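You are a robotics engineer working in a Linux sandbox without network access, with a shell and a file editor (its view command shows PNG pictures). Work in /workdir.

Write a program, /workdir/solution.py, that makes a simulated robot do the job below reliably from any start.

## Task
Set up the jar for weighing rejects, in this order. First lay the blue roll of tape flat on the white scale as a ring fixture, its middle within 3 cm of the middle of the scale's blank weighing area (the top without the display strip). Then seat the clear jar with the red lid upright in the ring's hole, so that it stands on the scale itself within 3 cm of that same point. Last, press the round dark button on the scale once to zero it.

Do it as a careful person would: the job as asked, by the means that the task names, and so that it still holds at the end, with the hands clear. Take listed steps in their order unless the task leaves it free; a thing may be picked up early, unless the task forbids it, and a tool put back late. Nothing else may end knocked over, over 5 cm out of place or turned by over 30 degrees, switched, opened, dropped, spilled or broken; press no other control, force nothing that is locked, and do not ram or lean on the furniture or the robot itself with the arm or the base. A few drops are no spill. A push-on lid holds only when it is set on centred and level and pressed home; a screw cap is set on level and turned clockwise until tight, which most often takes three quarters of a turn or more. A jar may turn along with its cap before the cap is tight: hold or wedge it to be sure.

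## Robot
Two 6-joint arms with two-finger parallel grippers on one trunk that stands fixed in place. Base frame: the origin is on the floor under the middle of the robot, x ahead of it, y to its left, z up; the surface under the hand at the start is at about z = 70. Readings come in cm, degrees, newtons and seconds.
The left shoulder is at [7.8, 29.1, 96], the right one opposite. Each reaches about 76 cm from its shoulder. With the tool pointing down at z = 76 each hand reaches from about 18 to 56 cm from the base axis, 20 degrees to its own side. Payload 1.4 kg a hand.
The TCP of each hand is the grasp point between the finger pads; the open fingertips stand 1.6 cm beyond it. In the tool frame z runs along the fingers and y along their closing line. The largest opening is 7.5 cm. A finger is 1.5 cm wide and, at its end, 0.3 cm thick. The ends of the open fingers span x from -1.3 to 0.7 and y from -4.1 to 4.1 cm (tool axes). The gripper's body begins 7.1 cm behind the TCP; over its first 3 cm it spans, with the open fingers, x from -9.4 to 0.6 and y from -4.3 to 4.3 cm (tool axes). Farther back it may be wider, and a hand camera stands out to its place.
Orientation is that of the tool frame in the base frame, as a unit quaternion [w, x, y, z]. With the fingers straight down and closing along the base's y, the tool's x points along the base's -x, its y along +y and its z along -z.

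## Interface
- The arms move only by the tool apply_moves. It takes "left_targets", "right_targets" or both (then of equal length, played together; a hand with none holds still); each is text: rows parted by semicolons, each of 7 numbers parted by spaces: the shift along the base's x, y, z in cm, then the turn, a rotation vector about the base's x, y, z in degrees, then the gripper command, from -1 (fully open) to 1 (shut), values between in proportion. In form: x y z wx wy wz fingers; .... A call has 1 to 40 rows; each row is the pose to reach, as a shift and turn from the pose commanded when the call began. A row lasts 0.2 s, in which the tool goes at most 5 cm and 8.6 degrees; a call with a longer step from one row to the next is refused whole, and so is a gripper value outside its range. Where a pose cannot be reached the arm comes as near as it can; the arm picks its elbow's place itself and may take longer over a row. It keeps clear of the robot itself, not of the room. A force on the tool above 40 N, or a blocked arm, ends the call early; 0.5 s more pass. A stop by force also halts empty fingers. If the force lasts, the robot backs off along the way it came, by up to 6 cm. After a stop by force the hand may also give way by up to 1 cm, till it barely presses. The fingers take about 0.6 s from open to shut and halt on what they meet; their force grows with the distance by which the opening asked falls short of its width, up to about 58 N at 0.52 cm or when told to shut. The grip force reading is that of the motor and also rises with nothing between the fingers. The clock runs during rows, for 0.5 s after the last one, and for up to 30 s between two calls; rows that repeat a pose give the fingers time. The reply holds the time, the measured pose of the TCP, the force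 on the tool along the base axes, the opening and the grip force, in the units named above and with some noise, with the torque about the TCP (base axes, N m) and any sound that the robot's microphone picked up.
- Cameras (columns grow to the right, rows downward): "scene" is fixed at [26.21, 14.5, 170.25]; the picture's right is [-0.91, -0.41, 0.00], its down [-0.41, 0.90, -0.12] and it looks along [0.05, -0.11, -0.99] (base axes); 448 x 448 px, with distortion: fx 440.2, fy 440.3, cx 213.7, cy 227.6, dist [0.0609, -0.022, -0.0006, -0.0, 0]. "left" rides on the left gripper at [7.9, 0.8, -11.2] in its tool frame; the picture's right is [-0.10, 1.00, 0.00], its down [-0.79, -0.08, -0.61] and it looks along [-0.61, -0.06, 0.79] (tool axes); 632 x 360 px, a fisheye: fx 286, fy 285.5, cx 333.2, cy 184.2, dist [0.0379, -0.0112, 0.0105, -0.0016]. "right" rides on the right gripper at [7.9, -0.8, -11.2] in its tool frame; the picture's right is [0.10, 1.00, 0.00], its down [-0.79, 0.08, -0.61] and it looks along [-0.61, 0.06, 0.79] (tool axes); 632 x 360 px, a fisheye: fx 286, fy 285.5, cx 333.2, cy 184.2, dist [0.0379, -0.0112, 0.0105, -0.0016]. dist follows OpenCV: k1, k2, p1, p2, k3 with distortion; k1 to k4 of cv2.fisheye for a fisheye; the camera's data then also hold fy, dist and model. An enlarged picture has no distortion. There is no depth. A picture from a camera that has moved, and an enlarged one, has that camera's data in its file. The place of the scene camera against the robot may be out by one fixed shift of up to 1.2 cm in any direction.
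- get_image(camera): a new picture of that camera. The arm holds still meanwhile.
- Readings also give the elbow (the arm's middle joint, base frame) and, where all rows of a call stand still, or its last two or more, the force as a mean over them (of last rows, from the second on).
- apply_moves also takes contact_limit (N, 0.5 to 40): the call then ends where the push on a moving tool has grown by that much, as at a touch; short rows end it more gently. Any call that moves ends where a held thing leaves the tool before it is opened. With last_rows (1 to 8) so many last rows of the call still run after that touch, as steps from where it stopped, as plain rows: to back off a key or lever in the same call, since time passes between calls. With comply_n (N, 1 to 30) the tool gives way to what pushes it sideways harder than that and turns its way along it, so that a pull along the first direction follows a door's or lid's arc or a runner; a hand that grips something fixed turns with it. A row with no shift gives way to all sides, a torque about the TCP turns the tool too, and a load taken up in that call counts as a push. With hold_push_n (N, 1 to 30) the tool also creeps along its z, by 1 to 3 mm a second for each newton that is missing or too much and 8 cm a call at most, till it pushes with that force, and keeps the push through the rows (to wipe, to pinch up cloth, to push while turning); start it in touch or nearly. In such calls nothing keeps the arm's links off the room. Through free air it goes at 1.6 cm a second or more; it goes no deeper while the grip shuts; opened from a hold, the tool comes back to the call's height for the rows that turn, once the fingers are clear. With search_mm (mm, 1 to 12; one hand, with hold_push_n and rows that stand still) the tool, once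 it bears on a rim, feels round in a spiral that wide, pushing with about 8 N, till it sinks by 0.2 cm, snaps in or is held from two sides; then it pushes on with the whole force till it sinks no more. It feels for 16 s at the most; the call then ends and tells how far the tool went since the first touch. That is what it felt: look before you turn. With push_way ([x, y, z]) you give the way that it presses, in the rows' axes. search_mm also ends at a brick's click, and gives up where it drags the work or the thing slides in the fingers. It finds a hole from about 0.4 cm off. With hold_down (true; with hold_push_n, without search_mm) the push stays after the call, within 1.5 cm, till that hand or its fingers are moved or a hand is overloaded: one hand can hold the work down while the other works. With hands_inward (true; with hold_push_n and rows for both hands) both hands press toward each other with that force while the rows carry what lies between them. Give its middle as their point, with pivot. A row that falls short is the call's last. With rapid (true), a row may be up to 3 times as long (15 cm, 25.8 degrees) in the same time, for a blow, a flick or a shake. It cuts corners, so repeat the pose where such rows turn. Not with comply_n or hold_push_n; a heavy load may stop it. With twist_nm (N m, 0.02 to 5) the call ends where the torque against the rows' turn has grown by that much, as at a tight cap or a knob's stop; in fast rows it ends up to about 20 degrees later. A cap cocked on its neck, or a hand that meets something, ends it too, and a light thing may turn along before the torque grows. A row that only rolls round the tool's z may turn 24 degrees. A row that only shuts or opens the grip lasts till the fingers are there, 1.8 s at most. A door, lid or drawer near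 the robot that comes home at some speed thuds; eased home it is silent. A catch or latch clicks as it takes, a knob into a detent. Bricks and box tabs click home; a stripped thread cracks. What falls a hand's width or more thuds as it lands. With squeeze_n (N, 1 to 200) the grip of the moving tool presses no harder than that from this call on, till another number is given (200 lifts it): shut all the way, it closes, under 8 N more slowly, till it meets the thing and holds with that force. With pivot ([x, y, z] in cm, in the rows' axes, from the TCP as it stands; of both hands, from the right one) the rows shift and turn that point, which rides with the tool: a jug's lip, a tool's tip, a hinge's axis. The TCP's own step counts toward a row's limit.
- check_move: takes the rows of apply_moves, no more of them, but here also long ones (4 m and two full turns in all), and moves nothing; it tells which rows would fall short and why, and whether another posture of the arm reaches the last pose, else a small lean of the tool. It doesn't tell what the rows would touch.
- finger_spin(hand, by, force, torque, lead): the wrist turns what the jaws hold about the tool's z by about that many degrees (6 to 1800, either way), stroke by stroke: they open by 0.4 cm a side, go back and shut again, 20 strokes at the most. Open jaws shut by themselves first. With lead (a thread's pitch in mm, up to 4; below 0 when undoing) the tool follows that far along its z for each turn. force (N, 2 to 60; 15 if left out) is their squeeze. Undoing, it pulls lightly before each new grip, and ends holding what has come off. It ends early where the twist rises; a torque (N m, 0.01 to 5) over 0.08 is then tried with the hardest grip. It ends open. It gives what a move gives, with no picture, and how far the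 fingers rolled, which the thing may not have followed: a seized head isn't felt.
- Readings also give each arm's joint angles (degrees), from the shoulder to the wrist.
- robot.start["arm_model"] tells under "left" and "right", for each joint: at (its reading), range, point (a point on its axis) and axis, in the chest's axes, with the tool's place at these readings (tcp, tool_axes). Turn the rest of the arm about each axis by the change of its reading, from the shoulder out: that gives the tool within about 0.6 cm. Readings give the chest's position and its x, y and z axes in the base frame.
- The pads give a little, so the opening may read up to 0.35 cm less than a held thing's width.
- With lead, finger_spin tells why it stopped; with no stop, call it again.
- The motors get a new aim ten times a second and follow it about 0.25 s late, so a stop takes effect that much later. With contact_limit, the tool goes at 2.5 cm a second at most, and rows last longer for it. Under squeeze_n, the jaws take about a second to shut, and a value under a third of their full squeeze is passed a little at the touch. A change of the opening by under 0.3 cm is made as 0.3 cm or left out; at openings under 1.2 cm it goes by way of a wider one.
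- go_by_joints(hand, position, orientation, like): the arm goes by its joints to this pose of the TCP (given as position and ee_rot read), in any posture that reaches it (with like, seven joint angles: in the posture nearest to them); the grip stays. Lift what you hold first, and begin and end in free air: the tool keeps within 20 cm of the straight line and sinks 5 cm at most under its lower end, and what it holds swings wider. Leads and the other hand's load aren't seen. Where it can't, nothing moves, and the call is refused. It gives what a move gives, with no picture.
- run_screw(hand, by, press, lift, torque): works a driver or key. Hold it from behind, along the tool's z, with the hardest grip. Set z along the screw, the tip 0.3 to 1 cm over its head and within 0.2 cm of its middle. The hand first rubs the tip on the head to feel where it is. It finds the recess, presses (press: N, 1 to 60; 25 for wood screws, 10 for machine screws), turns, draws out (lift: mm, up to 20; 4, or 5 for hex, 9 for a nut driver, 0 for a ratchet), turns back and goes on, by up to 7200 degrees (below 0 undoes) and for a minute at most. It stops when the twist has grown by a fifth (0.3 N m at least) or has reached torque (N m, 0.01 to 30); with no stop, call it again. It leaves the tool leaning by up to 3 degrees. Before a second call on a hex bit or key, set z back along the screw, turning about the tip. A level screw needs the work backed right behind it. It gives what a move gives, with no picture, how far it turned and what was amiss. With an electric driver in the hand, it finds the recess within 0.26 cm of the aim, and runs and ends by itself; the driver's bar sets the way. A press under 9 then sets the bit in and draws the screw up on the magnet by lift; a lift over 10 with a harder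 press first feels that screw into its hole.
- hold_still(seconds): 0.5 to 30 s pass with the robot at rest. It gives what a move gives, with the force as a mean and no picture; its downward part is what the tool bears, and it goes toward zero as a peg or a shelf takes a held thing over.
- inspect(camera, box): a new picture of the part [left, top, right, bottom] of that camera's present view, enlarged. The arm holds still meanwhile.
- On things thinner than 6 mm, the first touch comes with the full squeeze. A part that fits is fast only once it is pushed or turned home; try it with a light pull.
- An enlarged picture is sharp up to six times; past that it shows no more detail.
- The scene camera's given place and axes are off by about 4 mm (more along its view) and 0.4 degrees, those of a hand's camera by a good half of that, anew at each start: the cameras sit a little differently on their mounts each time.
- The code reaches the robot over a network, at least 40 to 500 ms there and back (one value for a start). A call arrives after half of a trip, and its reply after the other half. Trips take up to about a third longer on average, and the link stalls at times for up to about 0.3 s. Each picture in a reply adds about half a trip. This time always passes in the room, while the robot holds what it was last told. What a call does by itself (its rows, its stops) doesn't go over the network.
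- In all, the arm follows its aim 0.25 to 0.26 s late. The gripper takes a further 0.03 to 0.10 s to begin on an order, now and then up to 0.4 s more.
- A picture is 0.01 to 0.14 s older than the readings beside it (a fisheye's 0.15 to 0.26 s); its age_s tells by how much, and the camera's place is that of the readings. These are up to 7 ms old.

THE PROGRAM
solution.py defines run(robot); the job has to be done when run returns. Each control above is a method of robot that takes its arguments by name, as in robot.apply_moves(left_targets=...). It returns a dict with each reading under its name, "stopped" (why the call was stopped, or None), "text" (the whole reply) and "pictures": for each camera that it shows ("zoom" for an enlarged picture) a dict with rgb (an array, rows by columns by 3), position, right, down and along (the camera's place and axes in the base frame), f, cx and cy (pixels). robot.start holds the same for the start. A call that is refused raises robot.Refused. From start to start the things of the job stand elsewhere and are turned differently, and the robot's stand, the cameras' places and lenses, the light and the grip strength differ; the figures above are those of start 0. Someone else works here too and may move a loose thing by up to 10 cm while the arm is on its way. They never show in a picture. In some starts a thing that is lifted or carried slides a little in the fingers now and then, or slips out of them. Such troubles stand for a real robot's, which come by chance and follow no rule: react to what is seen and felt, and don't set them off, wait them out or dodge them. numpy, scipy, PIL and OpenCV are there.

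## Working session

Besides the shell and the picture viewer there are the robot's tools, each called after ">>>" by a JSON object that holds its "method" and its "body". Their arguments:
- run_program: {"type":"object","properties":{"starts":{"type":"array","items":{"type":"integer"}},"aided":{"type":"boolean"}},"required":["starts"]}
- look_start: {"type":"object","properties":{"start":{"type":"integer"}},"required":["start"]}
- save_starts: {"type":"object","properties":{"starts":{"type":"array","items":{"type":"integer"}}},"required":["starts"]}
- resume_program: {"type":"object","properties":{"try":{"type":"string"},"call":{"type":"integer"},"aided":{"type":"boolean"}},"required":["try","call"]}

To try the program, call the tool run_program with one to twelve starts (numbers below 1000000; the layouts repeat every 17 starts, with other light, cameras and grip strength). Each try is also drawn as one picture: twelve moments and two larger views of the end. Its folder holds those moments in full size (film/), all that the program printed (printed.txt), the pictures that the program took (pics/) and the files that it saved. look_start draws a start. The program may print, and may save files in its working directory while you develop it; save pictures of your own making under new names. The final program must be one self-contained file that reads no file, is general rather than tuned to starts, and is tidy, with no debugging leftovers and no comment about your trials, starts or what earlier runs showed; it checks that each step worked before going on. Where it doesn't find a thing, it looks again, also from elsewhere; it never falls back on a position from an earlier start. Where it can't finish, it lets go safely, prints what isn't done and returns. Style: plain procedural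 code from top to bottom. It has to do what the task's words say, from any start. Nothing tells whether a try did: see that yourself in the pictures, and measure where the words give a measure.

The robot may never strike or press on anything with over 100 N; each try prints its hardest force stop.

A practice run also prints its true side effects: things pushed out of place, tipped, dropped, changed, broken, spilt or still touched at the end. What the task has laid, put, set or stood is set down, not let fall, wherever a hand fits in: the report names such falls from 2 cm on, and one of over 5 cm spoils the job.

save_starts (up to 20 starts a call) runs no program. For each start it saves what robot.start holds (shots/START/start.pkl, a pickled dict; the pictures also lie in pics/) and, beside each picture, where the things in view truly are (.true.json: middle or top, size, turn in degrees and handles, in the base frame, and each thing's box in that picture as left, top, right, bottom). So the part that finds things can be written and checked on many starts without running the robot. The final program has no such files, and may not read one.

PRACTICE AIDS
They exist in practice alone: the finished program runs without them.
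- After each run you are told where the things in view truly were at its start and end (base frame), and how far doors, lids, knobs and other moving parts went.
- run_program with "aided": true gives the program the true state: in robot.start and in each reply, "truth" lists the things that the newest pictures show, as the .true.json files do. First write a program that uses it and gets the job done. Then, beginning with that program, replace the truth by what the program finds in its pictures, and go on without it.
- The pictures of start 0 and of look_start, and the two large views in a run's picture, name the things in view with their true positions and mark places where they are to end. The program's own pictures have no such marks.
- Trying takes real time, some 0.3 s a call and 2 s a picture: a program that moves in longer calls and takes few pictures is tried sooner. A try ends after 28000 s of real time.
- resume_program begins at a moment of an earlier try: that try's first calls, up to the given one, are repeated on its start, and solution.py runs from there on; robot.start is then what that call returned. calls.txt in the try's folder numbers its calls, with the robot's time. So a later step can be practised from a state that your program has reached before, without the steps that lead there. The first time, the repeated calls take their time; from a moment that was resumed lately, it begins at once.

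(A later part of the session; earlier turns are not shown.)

View /workdir/pics/m1.png

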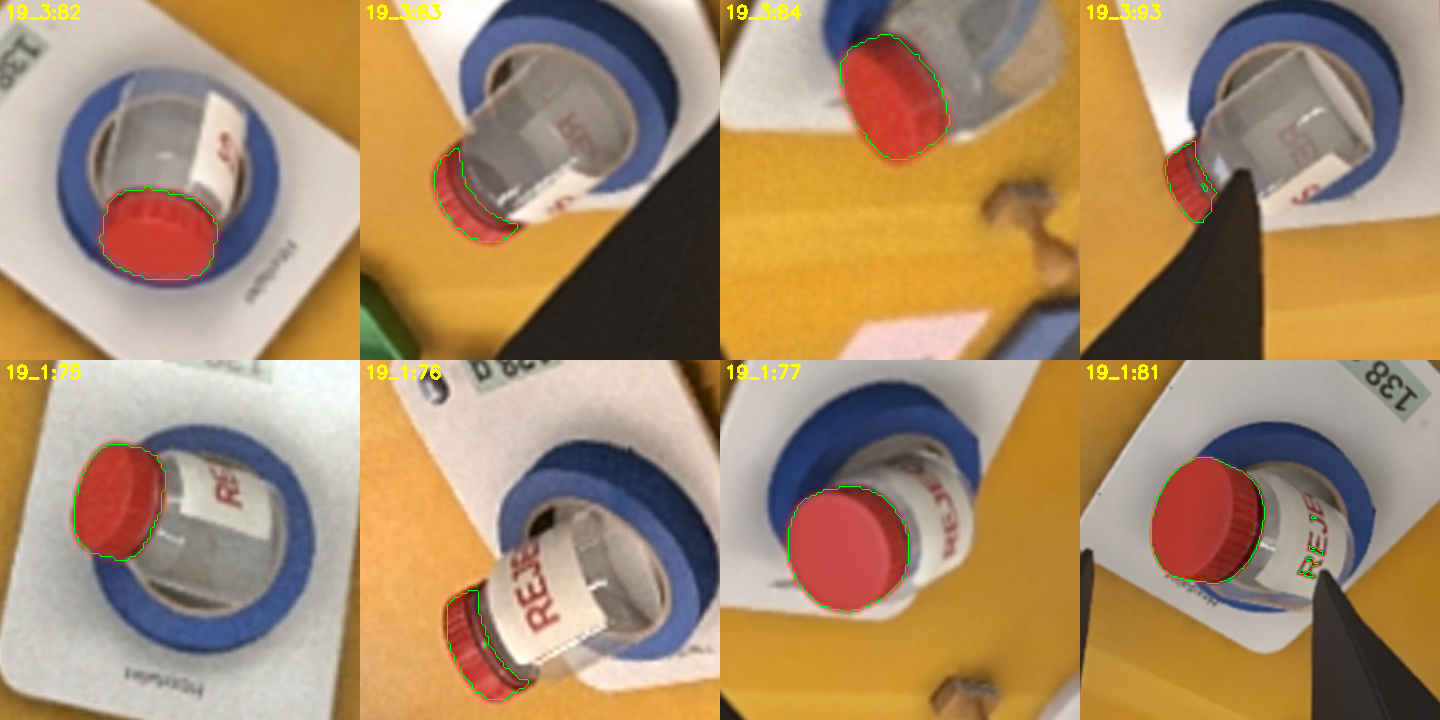

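```bash
cd /workdir && wc -l dev/vis.py dev/act.py dev/wrap.py && cat dev/vis.py
```

```text
  413 dev/vis.py
  519 dev/act.py
   30 dev/wrap.py
  962 total
"""Lay the roll of tape on the scale, seat the jar in it, and zero the scale.

Lengths are in cm and angles in degrees. Poses are 4 x 4 matrices in the base frame; a thing's pose has
its origin in the middle of its foot and z along its axis. A grip is the hand's pose in the thing's axes.
"""
import cv2
import numpy as np
from scipy.optimize import least_squares
from scipy.spatial.transform import Rotation, Slerp

# The things. The scale's x axis points away from its display.
TABLE_Z = 70.0
WORK_AREA = np.array([[12.0, -62.0], [64.0, 62.0]])
RING_R, CORE_R, HOLE_R, RING_H = 5.6, 4.1, 3.8, 2.5
JAR_R, JAR_H, SHOULDER_H, LID_R, LID_H = 3.2, 9.1, 6.4, 2.73, 1.5
SCALE_HALF, SCALE_CORNER, SCALE_H, PLATE_H = np.array([11.0, 8.5]), 2.4, 1.8, 0.4
DISPLAY_HALF, BUTTON_R, BUTTON_H = np.array([1.2, 3.0]), 0.85, 0.3
PAN = np.array([1.8, 0.0, SCALE_H])
DISPLAY = np.array([-8.6, 0.0, SCALE_H])
BUTTON = np.array([-8.6, -5.5, SCALE_H + BUTTON_H])
RADIUS = {"ring": RING_R, "jar": JAR_R}
HEIGHT = {"ring": RING_H, "jar": JAR_H, "scale": SCALE_H}
LEAST_FIRMNESS = {"ring": 0.25, "jar": 0.4, "scale": 0.25}

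# The hands.
HANDS = ("left", "right")
FULL_OPENING, TIP = 7.5, 1.6
TIP_MARKS = np.array([[0.34, -4.0, TIP], [0.34, 4.0, TIP]])
LOOKOUTS = ((31, 32, 95), (24, 46, 98), (38, 16, 97))
GRIP_HEIGHT = {"ring": 2.1, "jar": 5.0}
SQUEEZE = {"ring": 30, "jar": 15}
PAD_OFFSET = {"ring": 0.6, "jar": 0.3}
GRIP_WIDTH = {"ring": RING_R - HOLE_R, "jar": 2 * JAR_R}
GRIP_OPENING = {"ring": 4.6, "jar": FULL_OPENING}
GRIP_BITE, FIRST_LOOK = 0.7, 14
CLEARANCE = {"ring": 3.2, "jar": 2.3}
JOINT_MARGINS = np.array([10, 10, 0, 38, 12, 15, 20])
OUT_OF_REACH = 500.0


# ---- Geometry ----

def turn(rotvec):
    return Rotation.from_rotvec(rotvec, degrees=True).as_matrix()


def pose(position, rotvec=(0, 0, 0)):
    result = np.eye(4)
    result[:3, :3], result[:3, 3] = turn(rotvec), position
    return result


def shifted(place, shift, rotvec=(0, 0, 0)):
    """The pose shifted and turned about its own origin, in the base's axes."""
    result = pose(place[:3, 3] + shift, rotvec)
    result[:3, :3] = result[:3, :3] @ place[:3, :3]
    return result


def raised(place, rise):
    return shifted(place, [0, 0, rise])


def placed(points, place):
    return points @ place[:3, :3].T + place[:3, 3]


def apart(first, second):
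    """Level distance between two poses."""
    return np.linalg.norm(first[:2, 3] - second[:2, 3])


def heading(way):
    return np.degrees(np.arctan2(way[1], way[0]))


def circle(count):
    a = np.linspace(0, 2 * np.pi, count, endpoint=False)
    return np.c_[np.cos(a), np.sin(a)]


def beside_scale(scale, points):
    """How far points lie outside the scale's outline (below 0 over it)."""
    over = np.abs(placed(points, np.linalg.inv(scale))[..., :2]) - SCALE_HALF + SCALE_CORNER
    return np.linalg.norm(np.maximum(over, 0), axis=-1) + np.minimum(np.max(over, axis=-1), 0) - SCALE_CORNER


def resting(scale, name, xy):
    """The pose in which the ring or the jar rests at a place: on the table, on the scale, or across its edge."""
    foot = np.r_[xy, TABLE_Z]
    gap = np.inf if scale is None else beside_scale(scale, foot)
    if gap < 0:
        return pose(foot + [0, 0, SCALE_H])
    if name == "jar" or gap > RING_R - 0.6:
        return pose(foot)
    slope = np.arctan(SCALE_H / (RING_R + gap))
    outward = (beside_scale(scale, foot + 0.01 * np.eye(3)) - gap) / 0.01
    return pose(foot + [0, 0, RING_R * np.sin(slope)], np.degrees(slope) * np.cross([0, 0, 1], outward))


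def lying(lid, yaw):
    """The pose of the jar on its side, from the middle of its lid and the direction in which that points."""
    return pose(lid, [0, 0, yaw]) @ pose([LID_H / 2 - JAR_H, 0, 0], [0, 90, 0])


def is_upright(place):
    return place[2, 2] > 0.8


# ---- Pictures ----

def project(view, points):
    """Pixels at which a view shows base-frame points."""
    p = (np.atleast_2d(points) - view["pose"][:3, 3]) @ view["pose"][:3, :3]
    k = view.get("dist")
    if view.get("model") == "fisheye":
        r = np.hypot(p[:, 0], p[:, 1]) + 1e-9
        a = np.arctan2(r, p[:, 2])
        xy = p[:, :2] * (a * np.polyval([*k[::-1], 1.0], a * a) / r)[:, None]
    else:
        xy = p[:, :2] / np.maximum(p[:, 2:], 1e-3)
        if k is not None:
            x, y = np.clip(xy, -1.2, 1.2).T
            r2 = x * x + y * y
            gain = np.polyval([k[4], k[1], k[0], 1.0], r2)
            xy = np.c_[x * gain + 2 * k[2] * x * y + k[3] * (r2 + 2 * x * x),
                       y * gain + 2 * k[3] * x * y + k[2] * (r2 + 2 * y * y)]
    return xy * [view["f"], view.get("fy", view["f"])] + [view["cx"], view["cy"]]


def sample(image, pixels, outside=0.0):
    """An image's values at a two-dimensional array of pixels."""
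    return cv2.remap(image, pixels.astype(np.float32), None, cv2.INTER_LINEAR, borderValue=(outside,) * 4)


def make_view(picture):
    """A picture with its camera's pose and its colour classes."""
    axes = Rotation.from_matrix(np.array([picture["right"], picture["down"], picture["along"]], float).T)
    view = {**picture, "pose": pose(picture["position"], axes.as_rotvec(degrees=True))}
    r, g, b = cv2.split(cv2.GaussianBlur(picture["rgb"].astype(np.float32), (0, 0), 0.7))
    high, low = np.maximum(np.maximum(r, g), b), np.minimum(np.minimum(r, g), b)
    level = np.percentile(high, 85)
    blue = (b - r > 0.16 * (b + r) + 6) & (b > g + 4)
    red = (np.minimum(r - 2 * g + b, r - b) > 0.3 * r + 6) & (r > 0.25 * level)
    white = (low > 0.6 * high) & (high > 0.5 * level) & ~blue
    dark = (high < 0.42 * level) & (low > 0.4 * high) & ~blue & ~red
    for name, mask in (("blue", blue), ("red", red), ("white", white), ("dark", dark)):
        view[name] = mask.astype(np.float32)
    view["shade"] = {"blue": (b - r) / level, "red": (r - 2 * g + b) / level, "white": b / level, "grey": r / level}
    view["pivot"] = view["pose"][:3, 3]
    return view


def tilted(view, tilt):
    """The view with its camera turned about its pivot by a small tilt about the base's x and y."""
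    return {**view, "pose": pose(view["pivot"], [*tilt, 0]) @ pose(-view["pivot"]) @ view["pose"]}


def from_above(view, image, z, step, outside=0.0):
    """An image of the view as seen from straight above, at height z; also the x, y of its cells."""
    grid = np.stack(np.meshgrid(*(np.arange(a - 8, b + 8, step) for a, b in WORK_AREA.T), indexing="ij"), -1)
    points = np.c_[grid.reshape(-1, 2), np.full(grid.size // 2, z)]
    return sample(image, project(view, points).reshape(grid.shape), outside), grid


def template_grid(reach, step):
    line = np.arange(-round(reach / step), round(reach / step) + 1) * step
    return np.stack(np.meshgrid(line, line, indexing="ij"), -1)


def best_match(image, grid, area, inner, rims):
    """Where in the area the image's mean under the inner template most exceeds its weighted means under the rims."""
    kernel = inner / inner.sum() - sum(weight * rim / rim.sum() for weight, rim in rims)
    score = cv2.filter2D(image, -1, kernel.astype(np.float32), borderType=cv2.BORDER_CONSTANT)
    inside = np.all((grid >= area[0]) & (grid <= area[1]), axis=-1)
    cell = np.unravel_index(np.argmax(np.where(inside, score, -9)), score.shape)
    return score[cell], grid[cell]


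def spot_round(view, name, scale):
    """Rough pose of the ring or the upright jar; None if it does not show."""
    step = 0.3
    r = np.linalg.norm(template_grid(8.5, step), axis=-1)
    if name == "ring":
        colour, z, template = "blue", RING_H - 0.3, ((r > CORE_R) & (r < RING_R), [(1, r < 3), (1, (r > 7) & (r < 8.5))])
    else:
        colour, z, template = "red", JAR_H - LID_H / 2, (r < LID_R, [(2, (r > 4) & (r < 5.5))])
    foot = TABLE_Z + SCALE_H
    for _ in range(2):
        score, xy = best_match(*from_above(view, view[colour], foot + z, step), WORK_AREA, *template)
        place = resting(scale, name, xy)
        if place[2, 3] == foot:
            break
        foot = place[2, 3]
    return place if score > 0.3 else None


def wall_contrast(view, jar):
    """How clearly the view shows the two sides of the jar's clear body at this pose."""
    side = np.cross(view["pose"][:3, 3] - jar[:3, 3], jar[:3, 2])
    axis = placed(np.outer(np.linspace(0.5, JAR_H - LID_H - 1.5, 12), [0, 0, 1]), jar)
    inner, outer = (sample(view["shade"]["white"], np.array([
        project(view, axis + sign * r * side / np.linalg.norm(side)) for sign in (-1, 1)])) for r in (JAR_R - 0.6, JAR_R + 0.8))
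    return np.min(np.median(np.abs(inner - outer), axis=1))


def lid_in_sight(view, jar):
    """Points of the lid (the jar's axes) that neither the lid itself nor the jar's body hides from the view."""
    eye = placed(view["pose"][:3, 3], np.linalg.inv(jar))
    points = np.vstack([np.c_[LID_R * circle(36), np.full(36, z)] for z in np.linspace(JAR_H - LID_H, JAR_H, 5)])
    rays = eye - points
    facing = (np.sum(rays[:, :2] * points[:, :2], axis=1) > 0) | ((points[:, 2] == JAR_H) & (eye[2] > JAR_H))
    at_shoulder = points + rays * (points[:, 2:] - SHOULDER_H) / np.maximum(-rays[:, 2:], 1e-3)
    return points[facing & (np.linalg.norm(at_shoulder[:, :2], axis=1) > JAR_R - 0.2)]


def spot_lying(view, scale, known):
    """Pose of the jar on its side, from the outline of its lid; None if it does not show.

    Its body lies on that side of the lid where its walls show, or where its known pose has it.
    """
    ways, step, best = circle(24), 0.5, (0.08, None)
    count, labels = cv2.connectedComponents(cv2.morphologyEx(view["red"], cv2.MORPH_OPEN, np.ones((3, 3))).astype(np.uint8))
    for label in np.flatnonzero(np.bincount(labels.ravel(), minlength=count)[1:] > 80) + 1:
        image, grid = from_above(view, (labels == label).astype(np.float32), TABLE_Z + JAR_R, step)
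        if not 5 < image.sum() * step ** 2 < 120:
            continue
        lid = resting(scale, "jar", np.tensordot(image, grid) / image.sum())[:3, 3] + [0, 0, JAR_R]
        extent = np.max(np.argwhere(labels == label)[:, ::-1] @ ways.T, axis=0) + 0.4
        size = np.linalg.norm(lid - view["pose"][:3, 3]) / view["f"]

        def misses(x, points):
            shown = project(view, placed(points, lying(lid + x[:3], x[3])))
            return np.r_[(np.max(shown @ ways.T, axis=0) - extent) * size + x[4], 0.5 * x[2], 2 * x[4]]

        for yaw in range(0, 360, 45):
            x = np.array([0, 0, 0, yaw, 0.0])
            for _ in range(3):
                points = lid_in_sight(view, lying(lid + x[:3], x[3]))
                x = least_squares(misses, x, x_scale="jac", max_nfev=6, args=(points,)).x if len(points) else x
            jar = lying(lid + x[:3], x[3])
            cost = 0.5 * np.sum(misses(x, points) ** 2) if len(points) else np.inf
            score = wall_contrast(view, jar) - 0.2 * cost + (0 if known is None else 0.1 * jar[:3, 2] @ known[:3, 2])
            if cost < 0.3 and score > best[0]:
                best = (score, jar)
                note('lying', placed(np.array([0, 0, 4.4]), jar), round(x[3] % 360), round(cost, 3), round(wall_contrast(view, jar), 3))
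    return best[1]


def spot_scale(view, known):
    """Rough pose of the scale, close to its known pose if there is one; None if it does not show."""
    step = 0.5
    likeness = view["white"] + 0.5 * np.maximum(view["blue"], view["red"]) + 0.3 * view["dark"]
    image, grid = from_above(view, likeness, TABLE_Z + SCALE_H, step, 0.3)
    area, yaws, best = WORK_AREA, np.arange(-90, 90, 6), (0.4, None)
    if known is not None:
        area, yaws, best = known[:2, 3] + [[-7], [7]], heading(known[:, 0]) + np.arange(-9, 10, 3), (0.2, None)
    for yaw in yaws:
        gap = np.max(np.abs(template_grid(17, step) @ turn([0, 0, yaw])[:2, :2]) - SCALE_HALF, axis=-1)
        score, xy = best_match(image, grid, area, gap < 0, [(1, (gap > 0) & (gap < 2.5))])
        if score > best[0]:
            best = (score, pose([*xy, TABLE_Z], [0, 0, yaw]))
    return best[1]


def face_scale(view, scale):
    """The scale's pose, turned so that its display and button lie where the picture shows them."""
    spots = np.vstack([BUTTON[:2] + 0.6 * circle(8), DISPLAY[:2] + box_outline(DISPLAY_HALF - 0.4, 0)[0]])
    covers = np.maximum(view["dark"], np.maximum(view["blue"], view["red"]))
    choices = []
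    for place in (scale, shifted(scale, 0, [0, 0, 180])):
        pixels = project(view, placed(np.c_[spots, np.full(len(spots), SCALE_H)], place))[None]
        light = np.minimum(sample(view["shade"]["grey"], pixels), 0.9)
        choices.append((np.mean(np.where(sample(covers, pixels, 1.0) > 0.5, 0.75, light)), place))
    return min(choices, key=lambda choice: choice[0])[1]


def box_outline(half, corner, spacing=0.6):
    """Points along a rounded rectangle and their outward directions."""
    points, outward = [], []
    for axis in (0, 1):
        along = np.arange(corner - half[1 - axis] + spacing / 2, half[1 - axis] - corner, spacing)
        for sign in (-1, 1):
            normal = np.eye(2)[axis] * sign
            points.append(normal * half + np.outer(along, np.eye(2)[1 - axis]))
            outward.append(np.tile(normal, (len(along), 1)))
    if corner:
        ways = circle(24)[np.arange(24) % 6 > 0]
        points.append(np.sign(ways) * (half - corner) + corner * ways)
        outward.append(ways)
    return np.vstack(points), np.vstack(outward)


def outlines(name, eye):
    """A thing's edges as seen from the eye, in its own axes: (points, directions out of the colour, colour)."""
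    if name == "ring":
        ways = circle(72)
        rims = [(RING_R * ways, ways, RING_H, RING_H, "blue"), (CORE_R * ways, -ways, RING_H, 0, "blue")]
    elif name == "jar":
        rims = [(LID_R * circle(60), circle(60), JAR_H, LID_H, "red")]
    else:
        frame, ways = box_outline(DISPLAY_HALF, 0)
        rims = [(*box_outline(SCALE_HALF, SCALE_CORNER), SCALE_H, PLATE_H, "white"),
                (DISPLAY[:2] + frame, -ways, SCALE_H, 0, "grey"),
                (BUTTON[:2] + BUTTON_R * circle(16), -circle(16), BUTTON[2], BUTTON_H, "grey")]
    return [(np.c_[points, top - depth * (np.sum((eye[:2] - points) * outward, axis=1) > 0)],
             np.c_[outward, np.zeros(len(outward))], colour) for points, outward, top, depth, colour in rims]


def find_edges(view, place, points, outward, colour, reach):
    """For each outline point the picture's edge within reach of it: (pixel, normal, whether there is one)."""
    pixels = project(view, placed(points, place))
    tangent = project(view, placed(points + 0.05 * np.cross([0, 0, 1], outward), place)) - pixels
    across = project(view, placed(points + 0.05 * outward, place)) - pixels
    normal = np.c_[tangent[:, 1], -tangent[:, 0]] / (np.linalg.norm(tangent, axis=1, keepdims=True) + 1e-9)
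    normal *= np.sign(np.sum(normal * across, axis=1, keepdims=True))
    span = max(2.5, reach * np.median(np.linalg.norm(tangent, axis=1)) / 0.05)
    offsets = np.arange(-span - 2.5, span + 2.51, 0.5)
    lines = pixels[:, None] + offsets[None, :, None] * normal[:, None]
    shade = sample(view["shade"][colour], lines)
    own = sample(view["white" if colour == "grey" else colour], lines, np.nan)
    fall = shade[:, 4:-6] - shade[:, 6:-4] + shade[:, 3:-7] - shade[:, 7:-3]
    valid = (np.fmax(own[:, :-10], own[:, 2:-8]) > 0.5) & np.isfinite(own[:, :-10] + own[:, 10:])
    if colour != "grey":
        valid &= (np.fmin(own[:, 10:], own[:, 8:-2]) < 0.5) & (sample(view["dark"], lines)[:, 10:] < 0.5)
    peak = np.zeros_like(valid)
    peak[:, 1:-1] = (fall[:, 1:-1] >= fall[:, :-2]) & (fall[:, 1:-1] > fall[:, 2:])
    score = np.where(valid & peak, fall * (1 - 0.4 * np.abs(offsets[5:-5]) / span), 0)
    rows, k = np.arange(len(score)), np.clip(np.argmax(score, axis=1), 1, fall.shape[1] - 2)
    before, here, after = (fall[rows, k + d] for d in (-1, 0, 1))
    shift = offsets[k + 5] + 0.25 * (after - before) / np.maximum(2 * here - before - after, 1e-6)
    return pixels + shift[:, None] * normal, normal, score[rows, k] > 0.04


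def damped(errors, softness):
    """Errors with the large ones made small, so that stray edges count for little."""
    return np.sign(errors) * softness * np.sqrt(np.log1p((errors / softness) ** 2))


def refine(view, things, slack):
    """Fit the things' poses, the camera's tilt and the things' common height to the picture's edges.

    slack says how far each may be off: six numbers (shift, turn) for a thing, three (tilt, height) under "view".
    Gives the poses, the tilt, and for each thing how firmly the edges fix it in its weakest direction (0 to 1).
    """
    limits = np.concatenate([slack[name] for name in ("view", *things)])
    free = limits > 0

    def unpack(x):
        values = np.zeros(len(limits))
        values[free] = x
        moved = {name: shifted(place, change[:3] + [0, 0, values[2]], change[3:])
                 for (name, place), change in zip(things.items(), values[3:].reshape(-1, 6))}
        return tilted(view, values[:2]), moved, values[:2]

    def misses(x, edges):
        seen, moved, _ = unpack(x)
        return [np.sum((project(seen, placed(points, moved[name])) - pixels) * normal, axis=1)
                for name, points, _, pixels, normal in edges]

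    x = np.zeros(np.sum(free))
    for reach, softness in ((1.5, 3.0), (1.0, 2.0), (0.6, 1.0), (0.3, 0.6), (0.2, 0.5)):
        seen, moved, _ = unpack(x)
        edges, counts = [], dict.fromkeys(things, 0)
        for name, place in moved.items():
            for points, outward, colour in outlines(name, placed(seen["pose"][:3, 3], np.linalg.inv(place))):
                if colour != "grey" or reach < 1:
                    pixels, normal, found = find_edges(seen, place, points, outward, colour, reach)
                    edges.append((name, points[found], outward[found, :2], pixels[found], normal[found]))
                    counts[name] += len(found)
        x = least_squares(lambda x: np.r_[damped(np.concatenate(misses(x, edges)), softness), x / limits[free]],
                          x, max_nfev=12).x
    support = {name: np.zeros((2, 2)) for name in things}
    for (name, _, outward, _, _), errors in zip(edges, misses(x, edges)):
        fitting = outward[np.abs(errors) < 1.0]
        support[name] += 2 * fitting.T @ fitting / counts[name]
    return *unpack(x)[1:], {name: np.linalg.eigvalsh(support[name])[0] for name in things}


def lid_drop(view, jar):
    """How much lower than at this pose of the jar the view shows its lid's near edge; 0 if that does not show."""
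    eye, step, span = placed(view["pose"][:3, 3], np.linalg.inv(jar)), 0.05, 16
    drops, sides = np.meshgrid(np.arange(-3, 9, step), np.radians(heading(eye) + np.arange(-30, 31, 5)))
    wall = np.stack([LID_R * np.cos(sides), LID_R * np.sin(sides), JAR_H - LID_H - drops], -1).reshape(-1, 3)
    red = sample(view["red"], project(view, placed(wall, jar)).reshape(*drops.shape, 2)).mean(axis=0)
    fall = np.convolve(red, np.repeat([-1, 1], span) / span, "valid")
    return drops[0, np.argmax(fall) + span] if fall.max() > 0.6 else 0.0


def find_tip(view, guess):
    """The pixel of a fingertip near the guess, or None if it does not stand out."""
    offsets = np.arange(-16, 16.1, 0.5)
    window = guess + np.stack(np.meshgrid(offsets, offsets), -1)
    patch = cv2.GaussianBlur(sample(view["rgb"].max(axis=2).astype(np.float32), window), (0, 0), 1)
    black, around = np.percentile(patch[-12:], 10), np.percentile(patch[:40], 30)
    if around < 2 * black:
        return None
    count, labels = cv2.connectedComponents((patch < (black + around) / 2).astype(np.uint8))
    finger = labels == np.argmax(np.bincount(labels[-1], minlength=count + 1)[1:]) + 1
    top = np.argmax(finger.any(axis=1))
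    if not 2 < top < len(offsets) - 12 or finger[top + 8].sum() > 26:
        return None
    return window[top:top + 8][finger[top:top + 8]].mean(axis=0)


def measure_mount(view, hand_pose):
    """How far the hand's camera sits from its given place (tool axes), from the open fingertips; or None."""
    tips = [find_tip(view, pixel) for pixel in project(view, placed(TIP_MARKS, hand_pose))]
    if any(tip is None for tip in tips):
        return None
    fit = least_squares(lambda shift: np.r_[(project(view, placed(TIP_MARKS - shift, hand_pose)) - tips).ravel(),
                                            1.5 * shift], np.zeros(3))
    return fit.x if fit.cost < 3 else None
```

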